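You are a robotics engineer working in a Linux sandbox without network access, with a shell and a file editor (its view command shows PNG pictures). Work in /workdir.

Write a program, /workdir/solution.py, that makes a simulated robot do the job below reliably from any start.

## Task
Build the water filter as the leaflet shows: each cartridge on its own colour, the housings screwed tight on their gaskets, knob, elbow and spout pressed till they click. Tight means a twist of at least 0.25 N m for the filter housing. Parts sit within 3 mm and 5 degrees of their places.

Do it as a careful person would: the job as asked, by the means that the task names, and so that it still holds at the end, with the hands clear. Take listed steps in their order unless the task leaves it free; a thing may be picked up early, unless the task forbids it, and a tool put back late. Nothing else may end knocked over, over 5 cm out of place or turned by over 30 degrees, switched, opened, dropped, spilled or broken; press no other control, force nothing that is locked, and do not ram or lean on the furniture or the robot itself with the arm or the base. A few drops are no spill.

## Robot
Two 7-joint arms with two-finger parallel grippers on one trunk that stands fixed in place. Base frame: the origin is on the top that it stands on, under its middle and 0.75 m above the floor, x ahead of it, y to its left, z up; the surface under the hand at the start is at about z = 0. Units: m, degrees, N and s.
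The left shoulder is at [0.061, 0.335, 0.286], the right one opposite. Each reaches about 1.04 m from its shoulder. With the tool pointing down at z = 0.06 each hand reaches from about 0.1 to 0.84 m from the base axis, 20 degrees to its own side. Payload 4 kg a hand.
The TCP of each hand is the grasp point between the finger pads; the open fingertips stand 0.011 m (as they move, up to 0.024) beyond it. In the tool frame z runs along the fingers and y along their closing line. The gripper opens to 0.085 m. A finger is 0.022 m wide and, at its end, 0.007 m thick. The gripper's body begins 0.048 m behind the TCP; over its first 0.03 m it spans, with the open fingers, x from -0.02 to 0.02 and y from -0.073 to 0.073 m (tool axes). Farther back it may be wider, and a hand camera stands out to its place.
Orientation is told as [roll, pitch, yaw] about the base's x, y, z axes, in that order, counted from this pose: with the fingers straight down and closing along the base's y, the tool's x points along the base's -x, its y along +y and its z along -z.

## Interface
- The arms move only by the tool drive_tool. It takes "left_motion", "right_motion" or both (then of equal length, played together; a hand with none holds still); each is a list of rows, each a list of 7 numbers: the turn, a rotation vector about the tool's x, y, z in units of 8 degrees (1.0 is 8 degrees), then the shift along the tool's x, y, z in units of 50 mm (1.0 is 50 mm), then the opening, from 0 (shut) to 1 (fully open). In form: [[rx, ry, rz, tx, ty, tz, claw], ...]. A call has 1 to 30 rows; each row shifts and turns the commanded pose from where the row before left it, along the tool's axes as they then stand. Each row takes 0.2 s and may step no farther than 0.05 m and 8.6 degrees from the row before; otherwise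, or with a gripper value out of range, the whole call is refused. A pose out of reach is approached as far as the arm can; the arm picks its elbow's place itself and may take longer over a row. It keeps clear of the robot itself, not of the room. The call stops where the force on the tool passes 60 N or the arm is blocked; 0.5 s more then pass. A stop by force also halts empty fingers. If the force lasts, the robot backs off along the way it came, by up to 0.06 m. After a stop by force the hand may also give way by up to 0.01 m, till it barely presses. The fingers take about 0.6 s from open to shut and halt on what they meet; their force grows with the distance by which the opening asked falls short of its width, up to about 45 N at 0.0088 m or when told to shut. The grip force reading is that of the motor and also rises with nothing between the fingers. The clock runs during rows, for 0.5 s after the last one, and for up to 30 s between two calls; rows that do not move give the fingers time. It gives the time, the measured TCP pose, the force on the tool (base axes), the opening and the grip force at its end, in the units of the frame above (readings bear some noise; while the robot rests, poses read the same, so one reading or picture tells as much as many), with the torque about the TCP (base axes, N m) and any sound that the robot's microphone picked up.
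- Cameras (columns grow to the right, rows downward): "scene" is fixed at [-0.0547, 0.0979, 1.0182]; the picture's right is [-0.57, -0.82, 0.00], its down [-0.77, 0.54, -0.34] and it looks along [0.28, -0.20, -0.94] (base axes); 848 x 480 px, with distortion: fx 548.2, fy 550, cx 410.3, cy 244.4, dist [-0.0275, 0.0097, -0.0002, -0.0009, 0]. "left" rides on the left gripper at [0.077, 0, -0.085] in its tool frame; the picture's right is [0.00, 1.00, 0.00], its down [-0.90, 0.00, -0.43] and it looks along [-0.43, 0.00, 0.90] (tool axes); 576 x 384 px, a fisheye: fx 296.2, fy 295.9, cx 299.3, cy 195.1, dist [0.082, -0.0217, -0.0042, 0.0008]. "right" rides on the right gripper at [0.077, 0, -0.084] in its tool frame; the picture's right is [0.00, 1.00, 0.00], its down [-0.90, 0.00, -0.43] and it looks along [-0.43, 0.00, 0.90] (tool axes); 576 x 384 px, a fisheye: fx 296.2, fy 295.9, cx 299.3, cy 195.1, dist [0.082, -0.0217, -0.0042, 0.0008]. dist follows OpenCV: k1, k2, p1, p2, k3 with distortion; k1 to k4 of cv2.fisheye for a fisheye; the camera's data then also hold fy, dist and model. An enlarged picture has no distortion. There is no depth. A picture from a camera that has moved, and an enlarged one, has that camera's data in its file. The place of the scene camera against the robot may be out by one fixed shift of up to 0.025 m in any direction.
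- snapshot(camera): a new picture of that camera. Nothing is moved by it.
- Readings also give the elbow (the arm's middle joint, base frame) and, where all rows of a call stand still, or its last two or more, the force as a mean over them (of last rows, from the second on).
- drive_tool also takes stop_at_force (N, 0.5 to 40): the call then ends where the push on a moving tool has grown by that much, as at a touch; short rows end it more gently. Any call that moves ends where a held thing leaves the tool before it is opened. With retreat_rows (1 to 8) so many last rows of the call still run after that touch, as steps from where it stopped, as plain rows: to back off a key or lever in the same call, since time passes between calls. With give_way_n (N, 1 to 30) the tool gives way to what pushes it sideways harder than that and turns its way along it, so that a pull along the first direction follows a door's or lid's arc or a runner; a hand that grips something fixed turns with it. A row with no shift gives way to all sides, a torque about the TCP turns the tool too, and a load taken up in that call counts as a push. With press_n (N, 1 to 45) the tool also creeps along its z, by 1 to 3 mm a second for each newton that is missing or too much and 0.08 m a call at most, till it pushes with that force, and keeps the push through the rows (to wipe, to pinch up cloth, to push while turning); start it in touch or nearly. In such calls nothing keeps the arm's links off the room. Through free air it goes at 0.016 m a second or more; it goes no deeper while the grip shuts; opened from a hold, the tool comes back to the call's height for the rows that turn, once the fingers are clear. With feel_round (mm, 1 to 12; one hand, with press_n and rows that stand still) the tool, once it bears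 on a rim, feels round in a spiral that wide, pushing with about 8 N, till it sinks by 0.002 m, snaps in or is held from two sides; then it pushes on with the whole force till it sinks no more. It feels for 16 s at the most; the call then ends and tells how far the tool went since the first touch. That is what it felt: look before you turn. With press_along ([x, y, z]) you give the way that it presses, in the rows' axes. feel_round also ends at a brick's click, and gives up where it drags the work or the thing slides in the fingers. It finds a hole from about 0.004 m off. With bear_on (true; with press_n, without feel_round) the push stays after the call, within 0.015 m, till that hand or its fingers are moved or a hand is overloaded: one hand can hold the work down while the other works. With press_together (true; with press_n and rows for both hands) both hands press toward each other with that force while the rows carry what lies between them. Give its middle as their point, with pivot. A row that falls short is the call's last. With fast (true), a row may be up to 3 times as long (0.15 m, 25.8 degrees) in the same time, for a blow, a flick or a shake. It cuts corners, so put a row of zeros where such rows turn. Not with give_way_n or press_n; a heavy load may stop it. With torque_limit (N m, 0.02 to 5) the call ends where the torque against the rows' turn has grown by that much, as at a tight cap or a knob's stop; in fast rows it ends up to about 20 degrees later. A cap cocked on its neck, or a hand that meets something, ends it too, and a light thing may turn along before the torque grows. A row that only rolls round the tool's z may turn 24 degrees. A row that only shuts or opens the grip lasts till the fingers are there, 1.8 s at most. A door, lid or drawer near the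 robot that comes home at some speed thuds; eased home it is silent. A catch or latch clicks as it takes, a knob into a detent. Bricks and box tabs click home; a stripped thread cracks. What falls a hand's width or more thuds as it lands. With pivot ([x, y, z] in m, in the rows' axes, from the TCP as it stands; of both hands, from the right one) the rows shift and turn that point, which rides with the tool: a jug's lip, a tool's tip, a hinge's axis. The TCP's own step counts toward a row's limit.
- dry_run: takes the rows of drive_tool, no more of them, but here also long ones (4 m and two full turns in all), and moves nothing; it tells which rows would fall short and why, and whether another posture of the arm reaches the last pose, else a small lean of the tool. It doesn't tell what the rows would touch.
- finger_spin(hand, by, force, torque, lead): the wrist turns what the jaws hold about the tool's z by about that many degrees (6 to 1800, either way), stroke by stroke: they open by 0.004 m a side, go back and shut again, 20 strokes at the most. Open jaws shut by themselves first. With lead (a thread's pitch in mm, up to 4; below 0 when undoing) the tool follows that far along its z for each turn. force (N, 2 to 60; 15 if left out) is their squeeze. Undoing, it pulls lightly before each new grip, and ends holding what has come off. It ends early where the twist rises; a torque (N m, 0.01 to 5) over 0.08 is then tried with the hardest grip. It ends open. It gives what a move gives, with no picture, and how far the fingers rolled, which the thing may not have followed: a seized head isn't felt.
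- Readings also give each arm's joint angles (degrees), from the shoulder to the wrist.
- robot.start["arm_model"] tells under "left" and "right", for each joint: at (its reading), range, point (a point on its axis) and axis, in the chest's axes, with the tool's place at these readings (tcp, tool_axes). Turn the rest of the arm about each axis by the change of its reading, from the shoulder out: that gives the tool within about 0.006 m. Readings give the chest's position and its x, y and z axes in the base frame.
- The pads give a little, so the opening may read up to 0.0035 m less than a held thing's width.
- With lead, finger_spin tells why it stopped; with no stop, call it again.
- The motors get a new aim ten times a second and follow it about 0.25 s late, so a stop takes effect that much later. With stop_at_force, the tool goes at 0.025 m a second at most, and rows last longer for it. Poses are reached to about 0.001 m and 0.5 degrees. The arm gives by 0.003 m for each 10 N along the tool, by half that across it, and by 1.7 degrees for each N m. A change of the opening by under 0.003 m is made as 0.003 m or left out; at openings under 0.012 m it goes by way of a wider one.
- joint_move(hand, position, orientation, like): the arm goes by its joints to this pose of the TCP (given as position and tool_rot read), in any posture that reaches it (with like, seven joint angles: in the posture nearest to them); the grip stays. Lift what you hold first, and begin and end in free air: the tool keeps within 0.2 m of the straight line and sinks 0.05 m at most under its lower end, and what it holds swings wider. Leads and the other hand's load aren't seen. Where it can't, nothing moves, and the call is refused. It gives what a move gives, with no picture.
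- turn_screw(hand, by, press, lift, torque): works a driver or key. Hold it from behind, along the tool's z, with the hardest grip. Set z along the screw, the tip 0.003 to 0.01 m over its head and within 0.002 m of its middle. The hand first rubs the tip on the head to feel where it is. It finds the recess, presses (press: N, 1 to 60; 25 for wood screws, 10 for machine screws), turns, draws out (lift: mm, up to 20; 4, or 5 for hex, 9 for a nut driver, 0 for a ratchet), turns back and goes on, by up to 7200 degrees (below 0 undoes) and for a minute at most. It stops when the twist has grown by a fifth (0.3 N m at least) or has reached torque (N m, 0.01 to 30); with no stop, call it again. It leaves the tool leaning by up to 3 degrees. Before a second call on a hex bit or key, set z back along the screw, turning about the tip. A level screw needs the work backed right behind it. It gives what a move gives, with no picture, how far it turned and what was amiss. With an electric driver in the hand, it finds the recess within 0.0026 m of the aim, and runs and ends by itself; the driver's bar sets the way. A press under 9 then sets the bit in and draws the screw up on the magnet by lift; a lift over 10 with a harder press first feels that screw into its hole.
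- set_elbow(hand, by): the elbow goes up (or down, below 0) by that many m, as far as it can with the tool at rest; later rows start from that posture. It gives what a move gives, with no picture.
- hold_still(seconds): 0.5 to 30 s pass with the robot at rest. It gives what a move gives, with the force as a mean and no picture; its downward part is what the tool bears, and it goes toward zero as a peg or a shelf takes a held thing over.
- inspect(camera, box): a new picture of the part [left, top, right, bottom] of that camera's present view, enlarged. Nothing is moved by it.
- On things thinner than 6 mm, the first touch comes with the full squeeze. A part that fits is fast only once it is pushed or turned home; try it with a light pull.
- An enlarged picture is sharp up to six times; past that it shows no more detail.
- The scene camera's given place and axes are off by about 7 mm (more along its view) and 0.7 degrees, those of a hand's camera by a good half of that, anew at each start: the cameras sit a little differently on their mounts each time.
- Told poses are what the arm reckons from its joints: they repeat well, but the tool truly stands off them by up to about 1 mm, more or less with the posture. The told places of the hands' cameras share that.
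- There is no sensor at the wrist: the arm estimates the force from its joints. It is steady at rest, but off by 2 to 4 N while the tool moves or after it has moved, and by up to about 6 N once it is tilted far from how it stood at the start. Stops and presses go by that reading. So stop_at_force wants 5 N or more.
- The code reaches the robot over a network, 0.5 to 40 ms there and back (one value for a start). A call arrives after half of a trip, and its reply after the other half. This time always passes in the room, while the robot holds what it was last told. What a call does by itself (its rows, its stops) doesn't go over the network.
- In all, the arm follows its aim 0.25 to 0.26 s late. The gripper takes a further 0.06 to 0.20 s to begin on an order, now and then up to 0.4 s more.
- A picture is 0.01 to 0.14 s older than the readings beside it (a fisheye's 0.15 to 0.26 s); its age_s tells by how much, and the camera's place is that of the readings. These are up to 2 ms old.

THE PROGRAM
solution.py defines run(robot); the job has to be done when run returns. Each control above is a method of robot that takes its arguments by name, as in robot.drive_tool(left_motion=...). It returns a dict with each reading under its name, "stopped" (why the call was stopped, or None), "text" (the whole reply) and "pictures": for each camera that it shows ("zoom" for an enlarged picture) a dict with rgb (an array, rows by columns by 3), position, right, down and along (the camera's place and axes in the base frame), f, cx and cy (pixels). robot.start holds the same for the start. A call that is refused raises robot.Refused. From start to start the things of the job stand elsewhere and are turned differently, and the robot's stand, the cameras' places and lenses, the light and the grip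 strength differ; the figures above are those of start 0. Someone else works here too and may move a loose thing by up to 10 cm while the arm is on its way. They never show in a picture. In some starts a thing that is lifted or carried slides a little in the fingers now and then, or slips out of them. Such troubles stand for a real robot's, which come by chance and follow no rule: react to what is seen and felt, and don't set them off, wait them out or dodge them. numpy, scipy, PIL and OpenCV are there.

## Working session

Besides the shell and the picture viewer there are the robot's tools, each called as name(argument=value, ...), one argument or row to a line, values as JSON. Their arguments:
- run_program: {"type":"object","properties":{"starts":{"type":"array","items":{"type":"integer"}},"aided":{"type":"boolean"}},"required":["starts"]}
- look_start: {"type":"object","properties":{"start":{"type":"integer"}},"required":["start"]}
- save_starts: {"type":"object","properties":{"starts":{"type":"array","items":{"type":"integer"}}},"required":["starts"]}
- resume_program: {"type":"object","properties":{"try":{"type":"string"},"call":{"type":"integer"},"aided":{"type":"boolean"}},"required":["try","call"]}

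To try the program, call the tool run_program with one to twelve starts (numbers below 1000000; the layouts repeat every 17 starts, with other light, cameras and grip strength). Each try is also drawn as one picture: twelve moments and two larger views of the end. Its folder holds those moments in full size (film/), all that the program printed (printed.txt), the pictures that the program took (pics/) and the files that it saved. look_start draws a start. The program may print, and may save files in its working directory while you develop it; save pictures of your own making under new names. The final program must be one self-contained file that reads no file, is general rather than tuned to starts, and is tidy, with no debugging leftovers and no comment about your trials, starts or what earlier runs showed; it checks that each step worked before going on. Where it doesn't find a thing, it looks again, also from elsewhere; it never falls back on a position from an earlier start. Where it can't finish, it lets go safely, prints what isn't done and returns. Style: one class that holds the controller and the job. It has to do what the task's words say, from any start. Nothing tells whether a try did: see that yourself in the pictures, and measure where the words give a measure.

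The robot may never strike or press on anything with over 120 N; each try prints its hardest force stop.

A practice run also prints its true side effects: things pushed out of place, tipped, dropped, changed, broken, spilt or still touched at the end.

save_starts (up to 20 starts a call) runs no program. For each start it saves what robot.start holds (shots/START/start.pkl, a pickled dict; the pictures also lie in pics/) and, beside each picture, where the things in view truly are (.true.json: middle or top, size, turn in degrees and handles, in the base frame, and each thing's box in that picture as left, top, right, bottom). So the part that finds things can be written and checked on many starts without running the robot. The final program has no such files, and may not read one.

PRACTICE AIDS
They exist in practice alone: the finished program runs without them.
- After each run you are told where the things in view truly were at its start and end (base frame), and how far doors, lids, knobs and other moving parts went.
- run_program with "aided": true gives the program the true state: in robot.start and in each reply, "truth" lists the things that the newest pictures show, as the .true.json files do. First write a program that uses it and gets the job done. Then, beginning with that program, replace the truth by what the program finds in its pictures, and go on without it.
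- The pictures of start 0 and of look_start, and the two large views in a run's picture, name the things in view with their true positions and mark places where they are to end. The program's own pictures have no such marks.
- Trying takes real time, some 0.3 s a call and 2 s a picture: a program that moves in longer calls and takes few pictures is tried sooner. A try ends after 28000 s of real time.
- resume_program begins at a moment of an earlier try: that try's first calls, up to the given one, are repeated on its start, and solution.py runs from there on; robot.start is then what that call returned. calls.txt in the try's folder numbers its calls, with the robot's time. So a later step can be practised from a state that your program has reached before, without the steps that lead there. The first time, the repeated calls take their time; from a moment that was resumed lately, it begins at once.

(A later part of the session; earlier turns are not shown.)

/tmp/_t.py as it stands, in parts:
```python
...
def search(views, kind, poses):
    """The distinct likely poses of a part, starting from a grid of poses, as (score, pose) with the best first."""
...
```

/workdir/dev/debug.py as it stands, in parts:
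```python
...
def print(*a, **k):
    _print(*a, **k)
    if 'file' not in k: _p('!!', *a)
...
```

```bash
cd /workdir; cat src/b_wire.py
```

```text
# ---------------------------------------------------------------- wire models
# A model has one row per edge point: place, tangent, the normals of the two faces that meet there,
# and a radius. A row without faces always shows.
# A row with a radius stands for the outline of a rounded edge or tube about that place.

SHOWS = 0.2  # the least score of a thing that is looked at from near by
MODEL_ERROR = 0.0002
FINE = np.array([0.003, 0.003, 0.003, 5, 5, 5])  # how far a fit to the nearest edges can carry a pose
RANDOM = np.random.default_rng(0)


def wire(places, tangents, face_a, face_b, radius):
    rows = np.column_stack(np.broadcast_arrays(places, tangents, face_a, face_b))
    return np.vstack([np.column_stack([rows, np.full(len(rows), r)]) for r in np.unique([radius, -radius])])


def ring(z, radius, up=1, out=1, count=24, rounding=0.0):
    """A circle about z, between a flat face that looks up or down and a wall that looks out or in."""
    radial = turn(Z, np.arange(count) * 360 / count)[:, :3, 0]
    return wire(z * Z + radius * radial, np.cross(Z, radial), up * Z, out * radial, rounding)


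def edge(a, b, face_a, face_b, count=8, rounding=0.0):
    a, way = np.array(a, float), np.subtract(b, a)
    return wire(a + np.outer(np.arange(0.5, count) / count, way), way / norm(way), face_a, face_b, rounding)


def tube(a, b, radius, count=8):
    return edge(a, b, 0 * Z, 0 * Z, count, radius)


def rectangle(x, y, z, up=1, count=8, rounding=0.0):
    """The four level edges of a block with these half widths."""
    return np.vstack([placed(turn(Z, 90 * k), edge((a, -b, z), (a, b, z), up * Z, X, count, rounding))
                      for k, (a, b) in enumerate(2 * [(x, y), (y, x)])])


def placed(pose, *models):
    model = np.vstack(models)
    model[:, :3] = apply(pose, model[:, :3])
    model[:, 3:12] = (model[:, 3:12].reshape(-1, 3) @ pose[:3, :3].T).reshape(-1, 9)
    return model


def project(view, model, poses):
    """How a model's points show in a view, for poses in the camera's frame."""
    model, poses = model.astype(poses.dtype), poses.reshape(-1, 4, 4)
    back, origin = poses[:, :3, :3].transpose(0, 2, 1), poses[:, None, :3, 3]
    points, tangents = model[:, :3] @ back + origin, model[:, 3:6] @ back
    eye = -(origin @ poses[:, :3, :3])[:, 0]
    seen = np.zeros(points.shape[:2], bool)
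    for normals in (model[:, 6:9], model[:, 9:12]):
        seen |= eye @ normals.T > (model[:, :3] * normals).sum(1)
    seen |= ~model[:, 6:12].any(1)
    rounded = model[:, 12] != 0
    if rounded.any():
        side = np.cross(tangents[:, rounded], points[:, rounded])
        size = np.sqrt(np.maximum((side * side).sum(-1) - model[rounded, 12] ** 2, 1e-8))
        side *= (np.sign(model[rounded, 12]) / size)[..., None]
        points[:, rounded] += side * abs(model[rounded, 12:])
        side = side @ poses[:, :3, :3]
        seen[:, rounded] = np.minimum(*((side * model[rounded, k:k + 3]).sum(-1) for k in (6, 9))) > -0.05
    depth = np.maximum(points[..., 2], 0.01)
    flat = points[..., :2] / depth[..., None]
    at = flat * view.f + view.centre.astype(poses.dtype)
    height, width = view.rgb.shape[:2]
    cells = (np.clip(at[..., 1] + 0.5, 0, height - 1).astype(np.int32) * width
             + np.clip(at[..., 0] + 0.5, 0, width - 1).astype(np.int32))
    return Record(at=at, tangents=tangents[..., :2] - flat * tangents[..., 2:], depth=depth, cells=cells,
                  facing=seen, seen=seen & (depth < view.veil.take(cells)))


def nearest_edges(view, at, normals, span):
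    """Along each normal, the offset in pixels of the best edge within span, and how distinct it is (0 to 1)."""
    steps = np.arange(-np.ceil(span) - 1.5, np.ceil(span) + 2, 0.5)
    lines = at[:, None] + steps[:, None] * normals[:, None]
    aside = (normals[:, ::-1] * [1.5, -1.5])[:, None]
    profile = sum(sample(view.log, lines + k * aside) for k in (-1, 0, 1)) / 3
    slope = norm(profile[:, 2:] - profile[:, :-2], axis=2)
    before, peak, after, steps = slope[:, :-2], slope[:, 1:-1], slope[:, 2:], steps[2:-2]
    merit = (peak >= before) * (peak > after) * np.minimum(peak, 0.12) * np.exp(-(steps / span) ** 2)
    best = np.arange(len(at)), merit.argmax(1)
    bulge = np.minimum(before - 2 * peak + after, -1e-9)[best]
    offsets = steps[best[1]] + 0.25 * (before - after)[best] / bulge
    return offsets, (merit[best] > 0) * np.clip((peak[best] - 0.012) / 0.025, 0, 1)


def adjust(sights, place, sigma, spans):
    """Fits unknowns to the edges in pictures.

    sights lists pairs of view and model; place(unknowns) gives each model's pose in its camera's frame;
    sigma tells how far each unknown may stray from zero; spans are the search widths, round by round.
    """
    sigma = np.maximum(np.asarray(sigma, float), 1e-7)
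    unknowns = np.zeros(len(sigma))
    for span in spans:
        poses = np.array([place(unknowns + step) for step in 1e-6 * np.eye(len(sigma) + 1, len(sigma), -1)])
        slopes, offsets, weights, widths = [], [], [], []
        for index, (view, model) in enumerate(sights):
            shown = project(view, model, poses[:, index])
            use = np.flatnonzero(shown.seen[0])
            if len(use) < 8:
                continue
            at, tangents = shown.at[:, use], shown.tangents[0, use]
            normals = tangents[:, ::-1] * [1, -1] / (norm(tangents, axis=1, keepdims=True) + 1e-9)
            width = max(np.broadcast_to(span, len(sights))[index] * view.f / np.median(shown.depth[0, use]), 2.0)
            offset, weight = nearest_edges(view, at[0], normals, width)
            slopes.append(((at[1:] - at[0]) * normals).sum(-1).T / 1e-6)
            offsets.append(offset)
            weights.append(weight)
            widths.append(np.full(len(use), width))
        if not slopes:
            break
        slopes, offsets, weights, widths = map(np.concatenate, (slopes, offsets, weights, widths))
        step = np.zeros(len(sigma))
        for part in (1, 0.7, 0.5, 0.35, 0.25, 0.25):
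            trust = weights / (1 + ((offsets - slopes @ step) / (part * widths)) ** 2) ** 2 / (0.4 * widths) ** 2
            step = np.linalg.solve(slopes.T @ (trust[:, None] * slopes) + np.diag(sigma ** -2),
                                   slopes.T @ (trust * offsets) - unknowns / sigma ** 2)
        unknowns += step
    return unknowns


def edge_map(view, reach):
    """For twelve directions, how many percent more than its surroundings each pixel is near an edge that runs so."""
    if "gaps" not in view.maps:
        dx, dy = (cv2.Sobel(view.log, cv2.CV_32F, k, 1 - k, scale=125) for k in (1, 0))
        light = np.exp(view.log)  # where it is dark, an edge must stand out from the picture's grain
        damping = np.minimum(12 * light / (1 + np.quantile((np.hypot(dx, dy) * light)[::4, ::4], 0.4)), 1)
        dx, dy = dx * damping, dy * damping
        along = np.degrees(np.arctan2(2 * (dx * dy).sum(2), (dx * dx - dy * dy).sum(2))) / 2 + 90
        on_edge = cv2.Canny(dx.astype(np.int16), dy.astype(np.int16), 22, 40, L2gradient=True) > 0
        gaps = (cv2.distanceTransform(np.uint8(~(on_edge & (abs(wrap(2 * (along - angle))) < 34))), cv2.DIST_L2, 3)
                for angle in np.arange(7.5, 180, 15))
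        view.maps["gaps"] = [cv2.convertScaleAbs(np.minimum(gap, 31), alpha=8) for gap in gaps]
    if reach not in view.maps:
        near = (np.maximum(1 - (gap / np.float32(8 * reach)) ** 2, 0) for gap in view.maps["gaps"])
        view.maps[reach] = np.array([np.int8(np.rint(100 * (layer - cv2.blur(layer, (6 * reach + 25,) * 2))))
                                     for layer in near])
    return view.maps[reach]


def bare_room(view):
    """For each pixel, how many pixels away the nearest marked edge or the picture's border is."""
    smooth = cv2.GaussianBlur(view.log, (0, 0), 1)
    slope = norm([cv2.Sobel(smooth, cv2.CV_32F, k, 1 - k, scale=1 / 8) for k in (1, 0)], axis=0).max(2)
    return cv2.distanceTransform(np.uint8((slope < 0.035) & (view.veil > 1)), cv2.DIST_L2, 5)


def match(views, model, poses, slack, gain=None, share=0.8):
    """For many poses, the mean gain of the model's points: by default, for lying within slack of an edge.

    Where less than this share of the points is in sight, the rest of the share counts as missed.
    """
    poses = poses.reshape(-1, 4, 4)
    middles = apply(poses, model[:, :3].mean(0))
    hits, count, whole = np.zeros((3, len(poses)))
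    for view in views:
        inside = np.flatnonzero(in_picture(view, middles, 0.1))
        if not len(inside):
            continue
        reach = int(np.clip(slack * view.f / np.median(norm(middles[inside] - view.camera[:3, 3], axis=1)), 2, 30))
        for batch in np.array_split(inside, 1 + len(inside) * len(model) // 50000):
            shown = project(view, model, (inv(view.camera) @ poses[batch]).astype(np.float32))
            if gain:
                gains = gain(view, shown)
            else:
                way = np.arctan2(shown.tangents[..., 1], shown.tangents[..., 0]) * (12 / np.pi) + 24
                gains = edge_map(view, reach).take(way.astype(np.int32) % 12 * view.veil.size + shown.cells) / 100
            hits[batch] += (shown.seen * gains).sum(1)
            count[batch] += shown.seen.sum(1)
            whole[batch] = np.maximum(whole[batch], shown.facing.sum(1))
    return hits / np.maximum(count, share * whole + 0.01)


def contrast(weights, need, *pairs, leans=(0, 180)):
    """A test that a mix of log red, green and blue is higher by need on one model than on its partner.

    Poses that lean otherwise than given pass untested.
    """
    model = np.vstack([pair[side] for side in (0, 1) for pair in pairs])

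    def gain(view, shown):
        if weights not in view.maps:
            view.maps[weights] = view.log @ np.float32(weights)
        inner, outer = np.split(view.maps[weights].take(shown.cells), 2, axis=1)
        shown.seen, shown.facing = (np.logical_and(*np.split(mask, 2, axis=1)) for mask in (shown.seen, shown.facing))
        return np.clip((inner - outer) / need, -0.5, 1)

    def test(views, poses):
        poses = poses.reshape(-1, 4, 4)
        scores, due = np.ones(len(poses)), (lean(poses) >= leans[0]) & (lean(poses) <= leans[1])
        scores[due] = match(views, model, poses[due], 0, gain)
        return scores

    return test


def edged(model):
    """A test that edges run along this model."""
    return lambda views, poses: match(views, model, poses, 0.004) / 0.45


def outline(kind, pose=None):
    """A part's wire model. Its stem is left out where it stands upright, and so in a holder or port."""
    return kind.wires if pose is not None and lean(pose) < 30 else np.vstack([kind.wires, *kind.stem])


def play(kind, pose):
    """How far a resting part may be off in height and in its two tilts."""
    return np.array(kind.play if lean(pose) < 30 else (0.002, 2, 2))


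def likeness(views, kind, pose):
    """How well the pictures show the part at this pose."""
    painted = np.prod([np.clip(1.3 * test(views, pose)[0], 0, 1) for test in kind.contrasts])
    return match(views, outline(kind, pose), pose, 0.002)[0] * painted


def refine(views, model, pose, sigma, span, pivot=None):
    """The pose, fitted to the edges. It may stray by sigma: three lengths, and three angles about the pivot.

    How large a small thing looks tells little of its distance, so each view has a scale of its own.
    """
    centre = model[:, :3].mean(0)
    pivot = shift(*(centre if pivot is None else pivot))

    def pose_at(step):
        return moved(pose @ pivot, step[:6]) @ inv(pivot)

    def place(step):
        seen = inv([view.camera for view in views]) @ pose_at(step)
        return shift(*(step[6:] * apply(seen, centre).T)) @ seen

    scales = [MODEL_ERROR / norm(model[:, :3].std(0))] * len(views)
    return pose_at(adjust([(view, model) for view in views], place, [*sigma[:3], *np.radians(sigma[3:]), *scales],
                          np.geomspace(span, 0.0005, 7)))


def scatter(poses, spread, pivot, count=4000):
    """Poses strewn at random round the given ones: shifted, and turned about the pivot, by up to spread."""
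    poses, steps = RANDOM.choice(poses, count), RANDOM.uniform(-1, 1, (count, 6)) * spread
    centres = apply(poses, pivot)
    return shift(*(centres + steps[:, :3]).T) @ turn(steps[:, 3:], 1) @ shift(*-centres.T) @ poses


def best_fit(views, model, guesses, pivot=None):
    """The score and pose of the best fit. A guess is some poses and how far off they may be; earlier ones go first."""
    best, need = (0, None), SHOWS
    if len(model) <= 8:
        return best
    pivot = model[:, :3].mean(0) if pivot is None else pivot
    for poses, spread in guesses:
        poses, wide = poses.reshape(-1, 4, 4), spread * (spread > FINE)
        for part, slack in ((1, 0.003), (0.3, 0.002), (0.1, 0.0012)) if wide.any() else [(0, 0.002)]:
            if part:
                poses = np.vstack([poses, scatter(poses, part * wide, pivot)])
            poses = poses[np.argsort(-match(views, model, poses, slack, share=0.3))[:40]]
        pose = refine(views, model, poses[0], np.minimum(spread, FINE), 0.002, pivot)
        score = match(views, model, pose, 0.001, share=0.3)[0]
        if score > need:
            best = score, pose
        need = max(best[0], SHOWS) + 0.08
    return best


def search(views, kind, poses):
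    """The distinct likely poses of a part, starting from a grid of poses, as (score, pose) with the best first."""
    model, sigma = outline(kind, poses[0]), (0.01, 0.01, *play(kind, poses[0]) * [1.5, 0.25, 0.25], 10)
    for test in kind.contrasts:
        poses = np.vstack([some[test(views, some) > 0.3] for some in np.array_split(poses, 1 + len(poses) // 150000)])
    for every, keep in ((7, 20000), (1, 1500)):
        poses = poses[np.argsort(-match(views, model[::every], poses, kind.step))[:keep]]
    found = []
    while len(poses) and len(found) < 14:
        pose = refine(views, model, poses[0], sigma, 1.2 * kind.step)
        found.append((likeness(views, kind, pose), pose))
        alike = poses[:, :3, 2 if kind.round else 1] @ poses[0, :3, 2 if kind.round else 1] > 0.8
        poses = poses[~(alike & (distance(poses, poses[0]) < 0.02))]
    return sorted(found, key=lambda entry: -entry[0])
```

```bash
cd /workdir; cat dev/debug.py; cat dev/plans.sh; cat dev/mk.sh; grep -n "def raised" -A6 src/a_geom.py; ls runs | tail -15
```

```text
# ======== development logging ========
import re as _re, base64 as _b64, zlib as _zl, pickle as _pk, traceback as _tb, time as _tm
np.set_printoptions(precision=4, suppress=True, linewidth=250)
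_LOG = open('log.txt', 'w'); _S = Record(t0=1e9, n=0, last='', name='', job=None, fits=[], pics=0)
def _p(*a): print('%6.1f' % _S.job.state['time_s'], *a, file=_LOG, flush=True)
def _ps(p): return '(%.1f %.1f %.1f|%.1f %.1f %.1f)' % (*p[:3, 3] * 1e3, *Rotation.from_matrix(p[:3, :3]).as_rotvec(degrees=True))
def _draw(view, model, pose, text):
    im = view.rgb[:, :, ::-1].astype(np.uint8).copy(); q = project(view, model, inv(view.camera) @ pose)
    for u in q.at[0][q.seen[0]]: cv2.circle(im, (int(u[0] * 16), int(u[1] * 16)), 16, (0, 255, 255), -1, cv2.LINE_AA, 4)
    _S.n += 1; cv2.putText(im, '%d %s' % (_S.n, text), (5, 22), 0, .7, (255, 255, 255), 2); cv2.imwrite('fit%03d.jpg' % _S.n, im)
_bf = best_fit
def best_fit(views, model, guesses, pivot=None):
    view = views[-1]; guesses = list(guesses); s, p = out = _bf(views, model, guesses, pivot); name = _S.name; poses = guesses[0][0]
    if p is None: p = poses.reshape(-1, 4, 4)[len(poses.reshape(-1,4,4))//2]
    if len(model) < 9: return out
    _draw(view, model, p, '%s %.2f' % (name, s)); _S.prev = _S.last; _S.last = '#%d %.2f' % (_S.n, s)
    _S.fits.append(dict(n=_S.n, pic=view.pic, name=name, camera=view.camera, tool=view.tool, pose=p, score=s, veil=cv2.imencode('.png', np.uint16(np.minimum(view.veil, 6) * 1e4))[1], model=model.astype(np.float32), prior=poses.reshape(-1,4,4)[len(poses.reshape(-1,4,4))//2]))
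    return out
def _wrap(name, before=None, after=None):
    f = getattr(FilterBuilder, name)
    def g(self, *a, **k):
        _S.job = self; c = before(self, *a, **k) if before else None
        r = f(self, *a, **k)
        if after: after(self, r, c, *a, **k)
        return r
    setattr(FilterBuilder, name, g)
def _call(J, r, c, control, **k):
    st = J.state; h = k.get('hand') or ('left' if 'left_motion' in k else 'right' if 'right_motion' in k else None)
    if not h: return
    ex = [l[:260] for l in st['text'].split('\n') if not l.startswith(('left', 'right', 'time_s', 'chest', 'stops so', 'stopped in'))]
    o = {a: b for a, b in k.items() if a in ('stop_at_force', 'press_n', 'feel_round')}
    _p('      .', control[0], h[0], len(k.get(h + '_motion', [])), (np.array(st[h + '_position']) * 1e3).round(1).tolist(), 'F', st[h + '_contact_force'], 'T', st[h + '_ft_torque'][2], 'w', st[h + '_gripper_width'], 'q', [round(st[h + '_joint angles'][i]) for i in (2, 6)], *o.values(), _re.sub('the force on the tool changed by as much.*', 'touch', (st['stopped'] or '').replace('stopped in ',''))[:200], *ex)
_oc = FilterBuilder.call
def _nc(J, control, **k):
    _S.job = J; rb = J.robot
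    class P:
        Refused = rb.Refused
        def __getattr__(s, n):
            def f(**kk):
                J.robot = rb; r = getattr(rb, n)(**kk); J.state.update(r); _call(J, r, None, control, **k); return r
            return f
    J.robot = P()
    try: return _oc(J, control, **k)
    finally: J.robot = rb
FilterBuilder.call = _nc
def _look(J, r, c, *a, **k): _S.pics += 1; r.pic = _S.pics
_wrap('look', after=_look)
def _nm(t): _S.name = t.kind.name; return t
_wrap('follow', lambda J, t, *a: _nm(t).pose, lambda J, r, c, t, *a: _p('   follow', t.kind.name, _S.last, r, 'd', _ps(frame(middle(t.kind, t.pose) - middle(t.kind, c), t.pose[:3, :3] @ c[:3, :3].T))))
_wrap('follow_load', lambda J, v: _nm(J.load).grip, lambda J, r, c, v: _p('   load', _S.last, r, 'd', _ps(frame(J.load.grip[:3, 3] - c[:3, 3], J.load.grip[:3, :3] @ c[:3, :3].T))))
_wrap('examine', lambda J, t, *a: _nm(t), after=lambda J, r, c, t, h, seat, *a: _p('   examine', _S.last, _ps(J.offset(t, seat)), 'lean %.1f' % lean(J.offset(t, seat)), t.fast))
_wrap('settle', after=lambda J, r, c, h, g, w=.0007: w < .001 and _p('      . settled', _ps(inv(g) @ J.tool(h))))
_wrap('note', after=lambda J, t, c, k, p, v: _p('  found', k.name, middle(k, p), 'lean %d' % lean(p), '%.2f' % likeness([J.veiled(v, t)], k, p), t.colour if k is CARTRIDGE else '', 'pic', v.pic))
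_wrap('locate', lambda J, t, v: _nm(t).pose, lambda J, r, c, t, v: _p('   locate', _S.last, any(t is o for o in J.things), middle(t.kind, t.pose), 'lean %.0f' % lean(t.pose), 'd', _ps(frame(middle(t.kind, t.pose) - middle(t.kind, c), t.pose[:3, :3] @ c[:3, :3].T))))
_wrap('forget', lambda J, t: _p('   forget', t.kind.name, middle(t.kind, t.pose)))
_wrap('bare_spots', after=lambda J, r, c: _p('   bare spots', np.round(r, 2).tolist()))
_wrap('calibrate', lambda J, h: J.mounts[h], lambda J, r, c, h: _p('calibrated', h, _ps(inv(c) @ J.mounts[h]), 'base', _ps(J.base.pose), np.round(np.float64(J.neck_colours), 2).tolist()))
_wrap('choose', after=lambda J, r, *a: _p('  plan', r.thing.kind.name, r.hand, 'cost %.1f tilt %d w %.3f' % (r.cost, 180 - lean(r.thing.pose @ r.grasp), r.width), middle(r.thing.kind, r.thing.pose), 'lean %d' % lean(r.thing.pose), '' if r.stop is None else 'via ' + _ps(r.stop)))
_wrap('install', lambda J, k, s: _p('INSTALL', k.name))
for _n in ('drag', 'draw_out', 'insert', 'screw', 'push_home', 'strip_down', 'find_base', 'set_down'): _wrap(_n, lambda J, *a, _n=_n, **k: _p('  ' + _n))
_wrap('press', after=lambda J, r, *a: _p('   press', r))
_print = print
def print(*a, **k):
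    _print(*a, **k)
    if 'file' not in k: _p('!!', *a)
_KINDS = {**{k.name: k for k in PARTS}, 'holder': HOLDERS['spout'], 'holder2': HOLDERS['elbow'], 'tray': TRAY}
class _Pick(_pk.Pickler):
    def persistent_id(s, o): return next((n for n, k in [*_KINDS.items(), *enumerate([*NECKS, INLET, STEM, OUTLET])] if k is o), None) if isinstance(o, (Record, np.ndarray)) else None
    def reducer_override(s, o): return NotImplemented
class _Unp(_pk.Unpickler):
    def persistent_load(s, n): return _KINDS[n] if isinstance(n, str) else [*NECKS, INLET, STEM, OUTLET][n]
def _dump(J, *a):
    import io
    d = {k: v for k, v in vars(J).items() if k not in ('robot', 'troubles', 'install', 'attempt', 'prepare')}
    d['state'] = {k: v for k, v in J.state.items() if k != 'pictures'}; d['lenses'] = {h: {**l, 'rgb': np.zeros(l['rgb'].shape[:2], bool)} for h, l in J.lenses.items()}
    con = [(t, t.kind) for t in J.things if t is J.base]
    for t, k in con: t.kind = Record(**{**vars(k), 'contrasts': len(k.contrasts)})
    b = io.BytesIO(); _Pick(b).dump(d)
    for t, k in con: t.kind = k
    _S.states[J.state['time_s']] = _zl.compress(b.getvalue())
def _limit(J, *a):
    if DROP and J.state['time_s'] > _S.t0 + 700: raise TimeoutError
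_S.states = {}; _wrap('attempt', _dump); _wrap('attempt', _limit); _wrap('recover', _limit)
_wrap('detect', lambda J, v: len(J.loose(TRAY)), lambda J, r, c, v: len(J.loose(TRAY)) > c and _p('  tray', _ps(J.loose(TRAY)[-1].pose)))
def _drop(J):
    t = J.load; _S.drop = None; _p('** DROP', t.kind.name, middle(t.kind, t.pose)); J.set_fingers(t.hand, t.width + max(t.kind.room, .012))
    J.forget(t); J.release(); raise RuntimeError('dropped')
def _picked(J, r, c, plan):
    t = plan.thing; _S.drop = None
    if SKEW and not t.kind.round: t.grip = t.grip @ turn(Z, SKEW)
    if not getattr(t, 'dropped', 0) and _S.dropped.count(len(J.steps)) < 1 and _S.rng.random() < DROP.get(t.kind.name, 0):
        _S.drop = _S.rng.choice(['top', 'top', 'top', 'lift', 'mid', 'mid', 'mid', 'hover']); _S.dropped.append(len(J.steps))
    if _S.drop == 'lift': J.rise(t.hand, .03); _drop(J)
_S.drop = None; _S.dropped = []; _wrap('pick', after=_picked)
_sw = FilterBuilder.swing
def _swing(J, hand, a, b):
    if _S.drop == 'top' and J.load and J.load.hand == hand: _drop(J)
    if _S.drop == 'mid' and J.load and J.load.hand == hand:
        _S.drop = None; _sw(J, hand, a, a + (b - a) * _S.rng.uniform(.03, 1)); _drop(J)
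    _sw(J, hand, a, b)
FilterBuilder.swing = _swing
_wrap('lower', lambda J, *a: J.load and _S.drop == 'hover' and _drop(J), lambda J, *a: J.load and _S.drop == 'low' and _drop(J))
def run(robot):
    if STATE:
        import io
        J = _S.job = FilterBuilder.__new__(FilterBuilder); vars(J).update(_Unp(io.BytesIO(_zl.decompress(_b64.b64decode(STATE)))).load())
        J.robot, J.troubles = robot, (RuntimeError, robot.Refused); J.prepare = lambda h: None; J.base.kind.contrasts = BASE.contrasts[:J.base.kind.contrasts]
        _p('resumed', robot.start.get('time_s')); J.steps = J.steps[:NSTEPS]; n0 = len(J.steps); globals()['leaflet_steps'] = lambda b: J.steps
        if TROUBLED: J.attempt = lambda k, s, t: FilterBuilder.attempt(J, k, s, t or (len(J.steps) == n0))
    else: J = _S.job = FilterBuilder(robot)
    _S.rng = np.random.default_rng(int(abs(sum(J.state['left_joint angles']) + 7 * sum(J.state['right_position'])) * 1e4) + SEED)
    inst = J.install
    def install(k, s):
        if ONLY and k.name not in ONLY: return
        _S.t0 = J.state['time_s']
        try: inst(k, s)
        except (RuntimeError, TimeoutError) as e:
            if not DROP: raise
            print('FAILED', e); J.withdraw(); _S.t0 = 1e9
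            for q in PARTS: q.count -= J.missing(q)
    J.install = install
    try: J.build()
    except Exception: _p(_tb.format_exc()); _print('crashed')
    _p('END cpu %d' % _tm.process_time())
    _pk.dump(_S.fits, open('fits.pkl', 'wb')); _pk.dump(_S.states, open('states.pkl', 'wb'))
#!/bin/bash
cd /workdir; cat src/[a-e]_*.py dev/tools.py dev/sim.py dev/rt.py > /tmp/_rt.py
OMP_NUM_THREADS=1 python3 /tmp/_rt.py $1 0 1 2 3 4 5 6 7 8 > /tmp/o1 2>&1 & OMP_NUM_THREADS=1 python3 /tmp/_rt.py $1 9 10 11 12 13 14 15 16 > /tmp/o2 2>&1; wait; cat /tmp/o1 /tmp/o2 | grep "\[\|!!\|Err"
#!/bin/bash
# dev/mk.sh final | [DROP="dict(elbow=1)"] [SEED=n] [FROM="run time"] [NSTEPS=n] dev/mk.sh [only kinds...]
cd /workdir
if [ "$1" = final ]; then cat src/[a-e]_*.py > solution.py; else (cat src/[a-e]_*.py dev/debug.py; echo "ONLY='$*'.split(); DROP=${DROP:-dict()}; SEED=${SEED:-0}; NSTEPS=${NSTEPS:-99}; TROUBLED=${TROUBLED:-0}; SKEW=${SKEW:-0}"
python3 - $FROM <<'P'
import sys,pickle,base64
if len(sys.argv)<3: print('STATE=None')
else:
    S=pickle.load(open(f'runs/{sys.argv[1]}/states.pkl','rb')); t=min(S,key=lambda t:abs(t-float(sys.argv[2])))
    print('STATE=%r'%base64.b64encode(S[t]))
    L=[l.split() for l in open(f'runs/{sys.argv[1]}/calls.txt') if l[0].isdigit()]
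    print('state at',t,'calls',[l for l in L if abs(float(l[1])-t)<.3],file=sys.stderr)
P
) > solution.py; fi
python3 -c "import runpy,os;os.chdir('/tmp');runpy.run_path('/workdir/solution.py')"
73:def raised(pose, level):
74-    return shift(z=np.maximum(level - pose[..., 2, 3], 0)) @ pose
75-
76-
77-def wrap(degrees):
78-    return (degrees + 180) % 360 - 180
79-
039_start89
039_start92
039_start94
040_start100
040_start101
040_start102
040_start103
040_start104
040_start105
040_start106
040_start107
040_start108
040_start97
040_start98
040_start99
```

```bash
cd /workdir; cat dev/sim.py | head -80; cat dev/tools.py | head -70; cat dev/lg.sh; cat dev/r.sh
```

```text
import time
KN={k.name:k for k in PARTS}; KN2={**KN,'holder':HOLDERS['spout'],'holder2':HOLDERS['elbow'],'tray':TRAY}
class Mock:
    class Refused(Exception): pass
    def __init__(s,n): s.start=pickle.load(open(f'/workdir/shots/{n}/start.pkl','rb')); s.log=[]
    def put(s,hand,pose,q):
        J=s.J; return {hand+'_position':pose[:3,3].tolist(),hand+'_tool_rot':Rotation.from_matrix((pose@DOWN)[:3,:3]).as_euler('xyz',degrees=True).tolist(),hand+'_joint angles':list(q),'stopped':None,'text':''}
    def joint_move(s,hand,position,orientation,like):
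        s.log.append((hand,np.array(s.J.state[hand+'_joint angles']),np.array(like)))
        return s.put(hand,arm_forward(s.J.arms[hand],like)[2],like)
    def drive_tool(s,left_motion=None,right_motion=None,**o):
        hand='left' if left_motion else 'right'; p=s.J.tool(hand); q=np.array(s.J.state[hand+'_joint angles']); arm=s.J.arms[hand]
        for r in left_motion or right_motion:
            p=p@shift(*np.array(r[3:6])*.05)@frame((0,0,0),Rotation.from_rotvec(np.array(r[:3])*8,degrees=True).as_matrix())
        sw=np.arange(-60,61,5); Q,room=arm_inverse(arm,np.array([p]*len(sw)),sw); q=Q[norm(Q-q,axis=1).argmin()]
        return s.put(hand,p,q)
def world(s,rng):
    m=Mock(s); J=m.J=FilterBuilder(m); T=truth(s); b=[o for o in T if o['name'].endswith('base')][0]
    J.base=new_thing(BASE,shift(*b['centre'][:2])@turn(Z,b['yaw'])); J.things.append(J.base)
    J.ground=surroundings(body(BASE,J.base.pose)[:,0].max()+.012,J.base.pose[1,3])
    for o in sorted(T,key=lambda o:o.get('tilt',0)):
        k=KN.get(o['name'].split()[-1])
        if not k: continue
        P=shift(*o['centre'])@turn(Z,o['yaw'])@shift(*-middle(k,UPRIGHT))
        if o['tilt']>45:
            tr=cKDTree(np.vstack([body(t.kind,t.pose) for t in J.things]))
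            for i in range(100):
                P=shift(*o['centre'])@turn(Z,rng.uniform(0,360))@turn(Y,90)@shift(*-middle(k,UPRIGHT))
                if tr.query(body(k,P)[::5],distance_upper_bound=.02)[0].min()>.006: break
        if o['tilt']<45: P[2,3]=o['foot_top_z'][0]
        J.things.append(new_thing(k,P)); J.things[-1].colour=np.zeros(3)
    for h in HANDS:
        q=arm_inverse(J.arms[h],RESTS[h])[0]; J.state.update(m.put(h,RESTS[h],q))
    return J
def seat_it(J,t,seat):
    t.seat=seat@shift(z=t.kind.home); t.pose=J.base.pose@t.seat
def mock_pick(J,p):
    t,h=p.thing,p.hand; pts=body(t.kind,t.pose)
    lift=shift(z=pts[:,2].max()+0.015-apply(t.pose@p.grasp,hand_cloud(p.width))[:,2].min())
    J.travel(h,lift@t.pose@p.grasp); J.drive(h,t.pose@p.grasp); J.state[h+'_gripper_width']=p.width
    t.grip=inv(p.grasp); t.hand,t.width,t.origin,J.load=h,p.width,t.pose,t; J.rise(h,.03)
import zlib,io
class _Unp(pickle.Unpickler):
    def persistent_load(s,n): return KN2[n] if isinstance(n,str) else [*NECKS,INLET,STEM,OUTLET][n]
def state(run,t):
    S=pickle.load(open(f'/workdir/runs/{run}/states.pkl','rb')); t=min(S,key=lambda u:abs(u-t))
    J=FilterBuilder.__new__(FilterBuilder); vars(J).update(_Unp(io.BytesIO(zlib.decompress(S[t]))).load())
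    m=Mock(0); m.J=J; J.robot=m; J.troubles=(RuntimeError,m.Refused); J.base.kind.contrasts=BASE.contrasts[:J.base.kind.contrasts]
    print('state at',t,sorted(S)); return J
def zoom(run,n,J,hand,opening=.085):
    f=sorted(glob.glob(f'/workdir/runs/{run}/pics/*_zoom.png'))[n-1]
    j=json.load(open(f[:-4]+'.json')); j['rgb']=cv2.imread(f)[:,:,::-1]
    st=pickle.load(open('/workdir/shots/0/start.pkl','rb')); l=J.lenses[hand]
    F=[q for q in pickle.load(open(f'/workdir/runs/{run}/fits.pkl','rb')) if q['name']!='x' and abs(np.linalg.norm(inv(q['tool'])@q['camera']-J.mounts[hand]))<1e-4][0]
    g=sorted(glob.glob(f'/workdir/runs/{run}/pics/*_zoom.png'))[F['pic']-1]; k=json.load(open(g[:-4]+'.json'))
    return f,j,F,k
import contextlib
def picview(run,pic,J,hand='right'):
    fs=sorted(glob.glob(f'/workdir/runs/{run}/pics/*_zoom.png'),key=lambda f:int(os.path.basename(f).split('_')[0]))
    v=told(fs[pic-1]); 
    F=[q for q in pickle.load(open(f'/workdir/runs/{run}/fits.pkl','rb')) if norm(inv(q['tool'])@q['camera']-J.mounts[hand])<1e-4][0]
    nominal=inv(F['tool'])@told(fs[F['pic']-1]).camera
    v.tool=v.camera@inv(nominal); v.camera=v.tool@J.mounts[hand]; hide_behind(v,v.tool,gripper_pieces(.085)); return v
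import pickle,json,glob,sys,os
np.set_printoptions(precision=4,suppress=True,linewidth=200)
def load(run):
    V=pickle.load(open(f'{run}/views.pkl','rb')); out=[]
    for f,v in zip(sorted(glob.glob(f'{run}/pics/*_zoom.png')),V):
        j=json.load(open(f[:-4]+'.json')); j['rgb']=cv2.imread(f)[:,:,::-1]
        w=make_view(j,v['read']@v.get('mount',v['nominal'])); w.file=f; w.info=v; w.tool=v['read']; w.hand=v['hand']; hide_behind(w,w.tool,gripper_pieces(v['opening'])); out.append(w)
    return out
def draw(view,model,pose,im=None,col=(0,255,255),r=12):
    im=view.rgb[:,:,::-1].astype(np.uint8).copy() if im is None else im
    p=project(view,model,inv(view.camera)@pose); at,seen=p.at,p.seen
    for u in at[0][seen[0]]: cv2.circle(im,(int(u[0]*16),int(u[1]*16)),r,col,-1,cv2.LINE_AA,4)
    return im
def sheet(ims,nc,sc=1,out='pics/a.png'):
    ims=[cv2.resize(i,None,fx=sc,fy=sc,interpolation=cv2.INTER_AREA) for i in ims]
    ims+= [ims[0]*0]*(-len(ims)%nc)
    cv2.imwrite(out,np.vstack([np.hstack(ims[i:i+nc]) for i in range(0,len(ims),nc)]))
def onplane(view,u,pose,axis,val):
    c=inv(pose)@view.camera; d=c[:3,:3]@np.append((np.array(u,float)-view.centre)/view.f,1)
    return c[:3,3]+d*(val-c[axis,3])/d[axis]
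def truth(s):
    th={}
    for c in ('scene','left','right'):
        for o in json.load(open(f'/workdir/shots/{s}/pics/000_{c}.true.json'))['things']: th[(o['name'],tuple(o['centre']))]=o
    return list(th.values())
def told(f,corr=np.zeros(6)):
    j=json.load(open(f[:-4]+'.json')); j['rgb']=cv2.imread(f)[:,:,::-1]
    v=make_view(j,camera_pose(j)@moved(np.eye(4),corr)); v.file=f; return v
def fitdims(views,build,g,pose,psig,free,spans,gsig=0.002):
    """build(g)->model ; pose may be list per view"""
    K=list(free); x=np.zeros(6+len(K)); sig=np.r_[np.maximum(psig,1e-7),[gsig]*len(K)]
    def M(x): return build({**g,**{k:g[k]+d for k,d in zip(K,x[6:])}}),moved(pose,x[:6])
    for span in spans:
        J,O,W,S=[],[],[],[]
        ms=[M(x+e) for e in 1e-6*np.eye(len(x)+1,len(x),-1)]
        for v in views:
            pr=[(q.at,q.tangents,q.depth,q.seen) for q in (project(v,m,inv(v.camera)@p) for m,p in ms)]
            at,t,d,seen=[a[0] for a in pr[0]]; u=np.flatnonzero(seen)
            if getattr(v,'mask',None) is not None: u=u[v.mask[at[u,1].astype(int),at[u,0].astype(int)]==0]
            if len(u)<5: continue
            n=t[u,::-1]*[1,-1]/norm(t[u],axis=1,keepdims=True); w=max(span*v.f/np.median(d[u]),2)
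            o,wt=nearest_edges(v,at[u],n,w)
            J.append(np.array([((p[0][0][u]-at[u])*n).sum(1)/1e-6 for p in pr[1:]]).T); O.append(o); W.append(wt); S.append(np.full(len(u),w))
        J,O,W,S=map(np.concatenate,(J,O,W,S)); st=np.zeros(len(x))
        for part in (1,.7,.5,.35,.25,.25):
            tr=W/(1+((O-J@st)/(part*S))**2)**2/(0.4*S)**2
            st=np.linalg.solve(J.T@(tr[:,None]*J)+np.diag(sig**-2),J.T@(tr*O)-x/sig**2)
        x+=st
    print('share %.2f'%np.mean((W>.2)&(abs(O-J@st)<.6*S)),'pose',(x[:3]*1e3).round(2),np.degrees(x[3:6]).round(2),{k:round(float(g[k]+d)*1e3,2) for k,d in zip(K,x[6:])})
    return M(x)
def fitview(run,n):
    run='/workdir/runs/'+run
    F=next(f for f in pickle.load(open(f'{run}/fits.pkl','rb')) if f['n']==n)
    f=sorted(glob.glob(f'{run}/pics/*_zoom.png'),key=lambda f:int(os.path.basename(f).split('_')[0]))[F['pic']-1+('resumed' in open(f'{run}/log.txt').readline())]
    j=json.load(open(f[:-4]+'.json')); j['rgb']=cv2.imread(f)[:,:,::-1]
    v=make_view(j,F['camera']); v.tool=F['tool']; v.veil=cv2.imdecode(F['veil'],-1).astype(np.float32)/1e4; v.F=F; v.file=f
    return v
#!/bin/bash
# dev/lg.sh RUN [from-regex] : compact log
grep -v "      \. " /workdir/runs/$1/log.txt | awk -v p="${2:-.}" '$0~p{f=1} f' | cut -c1-170
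#!/bin/bash
cd /workdir; cat src/[a-e]_*.py dev/tools.py $1 > /tmp/_t.py; shift; python3 /tmp/_t.py "$@"
```

```bash
cd /workdir; python3 - <<'P'
import glob,re
F=[];G=[]
for f in sorted(glob.glob('runs/03[5-9]*/log.txt')+glob.glob('runs/040*/log.txt')):
    L=open(f).read().split('\n')
    for i,l in enumerate(L):
        m=re.search(r'\. d \w 2 \[(.*?)\] F \[(.*?)\].* 6 ',l+' ')
        if m and re.search(r'w 0\.01[23]',l):
            F.append((float(m.group(2).split(',')[2]),'touch' in l,f[5:-8]))
    for i,l in enumerate(L):
        if 'left the tool' in l: G.append((f[5:-8],l[:220]))
import numpy as np
print(len(F),np.percentile([x[0] for x in F],[0,5,25,50,75,95,99,100]),np.mean([x[1] for x in F]))
print(sorted(F)[-12:])
for g in G: print(*g)
P
grep -n "INSTALL gasket" runs/040_start98/log.txt
```

```text
135: 246.3 INSTALL gasket
237: 397.0 INSTALL gasket
358: 560.1 INSTALL gasketTraceback (most recent call last):
  File "<stdin>", line 12, in <module>
    return _quantile_unchecked(
        a, q, axis, out, overwrite_input, method, keepdims, weights)
    return _ureduce(a,
                    func=_quantile_ureduce_func,
    ...<5 lines>...
                    overwrite_input=overwrite_input,
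                    method=method)
    r = func(a, **kwargs)
    result = _quantile(arr,
                       quantiles=q,
    ...<2 lines>...
                       out=out,
                       weights=wgt)
    slices_having_nans = np.isnan(arr[-1, ...])
                                  ~~~^^^^^^^^^
IndexError: index -1 is out of bounds for axis 0 with size 0
```

```bash
cd /workdir; cat dev/rt.py; dev/lg.sh 040_start98 "INSTALL gasket" | head -90
```

```text
def bare(J,s):
    pts=[body(t.kind,t.pose)[::5,:2] for t in J.things]
    for o in truth(s):
        if 'tray' in o['name']: pts.append(placed(shift(*o['centre'])@turn(Z,o['yaw']),rectangle(.1,.13,0,count=30))[:,:2])
    tr=cKDTree(np.vstack(pts)); places=lattice((0.14,-0.62,0),(0.5,0.3,0),0.01); room=tr.query(places[:,:2])[0]; H=J.relief()[-1]; spots=[]
    for st in STATIONS:
        near=(abs(places-st)[:,:2]<.2).all(1)
        for p in places[np.argsort(-room*near)[:np.sum(room*near>.06)]]:
            if H[cells(p)]<0 and all(norm(p-q)>.1 for q in spots): spots.append(p)
        if len(spots)>3: break
    return spots
def one(s,seed):
    rng=np.random.default_rng(100*seed+s); J=world(s,rng); out=[]; J.bare_spots=lambda: out.append('BARE') or bare(J,s)
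    for kind,seat in STEPS:
        goal=J.base.pose@seat@shift(z=kind.mouth if kind is GASKET else kind.home)
        c=J.loose(kind)
        if kind in (GASKET,CARTRIDGE):
            seat_it(J,c[0],seat); continue
        for go in range(5):
            t0=time.process_time()
            try: p=J.choose(c,goal)
            except RuntimeError as e: out.append('!!'+str(e)); t=c[0]; break
            t=p.thing; msg=''; t0=time.process_time()-t0
            try:
                mock_pick(J,p); tilt=180-lean(J.tool(p.hand)); n=len(J.robot.log)
                if p.stop is None: pose=J.base.pose@seat@shift(z=kind.hover)@J.best_spin(goal)
                else: pose=shift(z=.03)@p.stop@J.best_spin(p.stop)
                tool=pose@inv(t.grip); J.travel(p.hand,tool); L=J.robot.log[n:]
                top=max(arm_forward(J.arms[h],b)[2][2,3] for h,a,b in L)
                msg='%d>%d top %.2f'%(tilt,180-lean(tool),top)+(' via %.2f %.2f l%d'%(*p.stop[:2,3],lean(p.stop)) if p.stop is not None else '')
                if p.stop is not None: J.drive(p.hand,shift(z=-.03)@tool); t.pose=shift(z=-.03)@pose
            except RuntimeError as e: msg='!!'+str(e)
            J.load=None
            if p.cost>7 or go or p.stop is not None or '!!' in msg: out.append('[%s %s %.1f %s %ds]'%(t.kind.name[:2],p.hand[0],p.cost,msg,t0))
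            if p.stop is None: break
        seat_it(J,t,seat); J.load=None
        for h in HANDS: J.state.update(J.robot.put(h,RESTS[h],arm_inverse(J.arms[h],RESTS[h])[0]))
    print(s,seed,*out,flush=True)
for s in map(int,sys.argv[2:]): one(s,int(sys.argv[1]))
 246.3 INSTALL gasket
 246.3   plan gasket right cost 1.0 tilt 0 w 0.006 [0.3471 0.1547 0.0104] lean 0 
 255.4    follow gasket #19 0.66 True d (-1.5 -0.5 1.6|-0.2 -0.1 0.0)
 260.8    follow gasket #20 0.71 True d (0.1 0.1 0.6|0.0 -0.0 0.0)
 265.7    forget gasket [0.3462 0.1547 0.0361]
 267.1 !! gasket: it slipped out of the fingers
 267.1   find_base
 282.1    follow base #21 0.75 True d (0.9 0.4 0.0|0.0 -0.0 -0.1)
 286.9    follow tray #22 0.59 True d (0.3 -3.2 0.2|0.0 0.0 0.0)
 286.9   found gasket [0.3509 0.1604 0.0057] lean 0 0.75  pic 28
 294.7    locate #24 0.71 True [0.3514 0.1597 0.0137] lean 0 d (0.4 -0.7 7.9|-0.1 -0.0 0.0)
 294.7   plan gasket right cost 0.5 tilt 0 w 0.006 [0.3514 0.1597 0.0137] lean 0 
 314.1    follow gasket #25 0.69 True d (-0.7 -0.3 -0.8|0.2 0.0 -0.0)
 318.9    follow gasket #26 0.72 True d (-0.2 -0.1 -0.4|-0.2 0.0 0.0)
 324.8   insert
 326.1 ** DROP gasket [0.3501 0.1592 0.0972]
 327.4    forget gasket [0.3502 0.1594 0.0973]
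 328.8 !! gasket: it slipped out of the fingers
 328.8   find_base
 342.7    follow base #27 0.76 True d (0.0 -0.5 0.1|0.0 -0.0 -0.1)
 347.6    follow tray #28 0.63 True d (0.5 3.3 0.2|0.0 0.0 -0.2)
 347.6   found gasket [0.3487 0.1562 0.0054] lean 0 0.73  pic 34
 355.5    locate #30 0.71 True [0.3488 0.1556 0.0131] lean 1 d (0.1 -0.6 7.7|-0.3 0.5 0.0)
 355.5   plan gasket left cost 0.6 tilt 0 w 0.006 [0.3488 0.1556 0.0131] lean 0 
 366.1    follow gasket #31 0.69 True d (0.2 0.4 -0.3|0.6 -0.5 -0.0)
 370.2    follow gasket #32 0.72 True d (0.0 0.1 -0.3|0.1 0.1 0.0)
 376.2   insert
 383.0    load #33 0.51 True d (-0.8 0.1 0.2|-0.5 0.1 -0.8)
 383.0    follow base #34 0.58 True d (-0.1 0.1 0.0|-0.1 -0.0 0.0)
 388.3    load #35 0.61 True d (0.2 -0.0 -0.0|0.0 0.3 0.1)
 388.3    follow base #36 0.55 True d (-0.1 0.3 -0.0|-0.0 0.0 -0.0)
 397.0    follow base #37 0.64 True d (0.2 -0.3 -0.1|-0.0 -0.0 -0.0)
 397.0    examine #38 0.69 (-0.7 -0.9 29.5|0.8 0.4 -0.0) lean 0.9 False
 397.0 INSTALL gasket
 397.0   plan gasket left cost 1.0 tilt 0 w 0.006 [0.3472 0.239  0.0106] lean 0 
 406.7    follow gasket #39 0.68 True d (-0.3 -1.2 1.6|-0.1 0.1 0.0)
 410.7    follow gasket #40 0.71 True d (0.0 0.2 0.5|0.0 0.0 -0.0)
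 416.4   insert
 417.8    forget gasket [0.3472 0.2383 0.0968]
 419.1 !! gasket: it slipped out of the fingers
 419.1   find_base
 425.5    follow base #41 0.73 True d (0.3 -0.3 0.0|0.0 -0.0 0.0)
 430.4    follow tray #42 0.64 True d (0.3 -0.1 0.0|0.0 0.0 0.0)
 430.4   found gasket [0.3214 0.2253 0.0036] lean 0 0.75  pic 45
 438.7    locate #44 0.53 True [0.3215 0.2252 0.0104] lean 9 d (0.1 -0.0 6.8|6.8 -4.9 -0.4)
 438.7   plan gasket left cost 1.1 tilt 0 w 0.006 [0.3469 0.0701 0.0105] lean 0 
 451.1    follow gasket #45 0.67 True d (0.8 0.9 1.7|0.3 -0.2 -0.0)
 455.1    follow gasket #46 0.72 True d (-0.4 -0.0 0.2|-0.1 -0.1 -0.0)
 462.8   insert
 468.7 ** DROP gasket [ 0.3929 -0.0952  0.0995]
 470.3    forget gasket [ 0.3929 -0.0952  0.0995]
 471.6 !! gasket: it slipped out of the fingers
 471.6   find_base
 476.2    follow base #47 0.71 True d (0.1 0.3 0.0|0.0 -0.0 -0.0)
 479.6   found gasket [ 0.3905 -0.0966  0.0407] lean 0 0.76  pic 51
 488.5    locate #49 0.71 True [ 0.3908 -0.0968  0.0472] lean 0 d (0.3 -0.2 6.5|-0.0 0.3 4.0)
 488.5   plan gasket right cost 0.5 tilt 0 w 0.006 [ 0.3908 -0.0968  0.0472] lean 0 
 504.4    follow gasket #50 0.69 True d (-0.1 -0.7 -0.5|-0.3 -0.2 0.0)
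 508.3    follow gasket #51 0.73 True d (-0.1 0.2 -0.0|0.2 0.1 -0.0)
 515.1   insert
 522.1    load #52 0.66 True d (-0.6 -0.5 -1.1|2.5 0.2 -0.4)
 522.1    follow base #53 0.71 True d (-1.0 -0.3 -0.0|-0.1 -0.0 0.2)
 527.3    load #54 0.62 True d (-0.2 -0.1 0.2|-0.4 -0.0 -0.2)
 527.3    follow base #55 0.60 True d (-0.3 0.0 -0.0|0.0 -0.0 0.0)
 535.5    follow base #56 0.67 True d (0.1 -0.0 -0.0|0.0 -0.0 -0.1)
 535.5    examine #57 0.64 (0.2 -0.7 37.0|-13.9 -7.3 0.8) lean 15.7 False
 535.5   strip_down
 545.0    follow base #58 0.61 True d (0.0 0.2 -0.1|0.0 0.0 0.0)
 545.0    examine #59 0.62 (0.1 -0.2 38.0|-13.6 -8.5 0.1) lean 16.0 False
 557.7    press low
 560.1    follow base #60 0.61 True d (-0.1 -0.0 -0.1|0.0 0.0 -0.0)
 560.1    examine #61 0.66 (0.6 -1.0 30.1|-0.2 0.1 0.0) lean 0.3 False
 560.1 INSTALL gasket
 560.1   plan gasket right cost 2.1 tilt 8 w 0.006 [0.3215 0.2252 0.0104] lean 8 
 572.5    follow gasket #62 0.68 True d (-0.1 -0.5 -1.2|0.2 0.1 0.0)
 579.1    follow gasket #63 0.70 True d (-0.4 -0.3 -0.4|0.1 0.1 0.0)
 582.2 !! gasket: the right hand falls short
 582.2   find_base
 598.8    follow base #64 0.72 True d (0.7 0.3 0.1|0.0 -0.0 -0.1)
 598.8   plan gasket right cost 2.5 tilt 8 w 0.006 [0.3211 0.2245 0.0088] lean 8 
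 615.5    follow gasket #65 0.68 True d (0.1 -0.0 0.0|-0.0 -0.1 -0.0)
 619.9    follow gasket #66 0.70 True d (0.2 -0.1 -0.2|0.0 -0.0 -0.0)
 623.1 !! gasket: the right hand falls short
 623.1   find_base
 638.6    follow base #67 0.73 True d (-0.0 -0.6 0.1|0.0 -0.0 0.0)
 638.6   plan gasket right cost 2.6 tilt 8 w 0.006 [0.3214 0.2244 0.0086] lean 8 
 656.6    follow gasket #68 0.67 True d (-0.1 -0.0 0.2|-0.0 0.0 -0.0)
 660.9    follow gasket #69 0.70 True d (0.1 -0.2 0.0|0.1 0.1 0.0)
 667.6    forget gasket [0.3219 0.2226 0.016 ]
 669.1 !! gasket: it slipped out of the fingers
```

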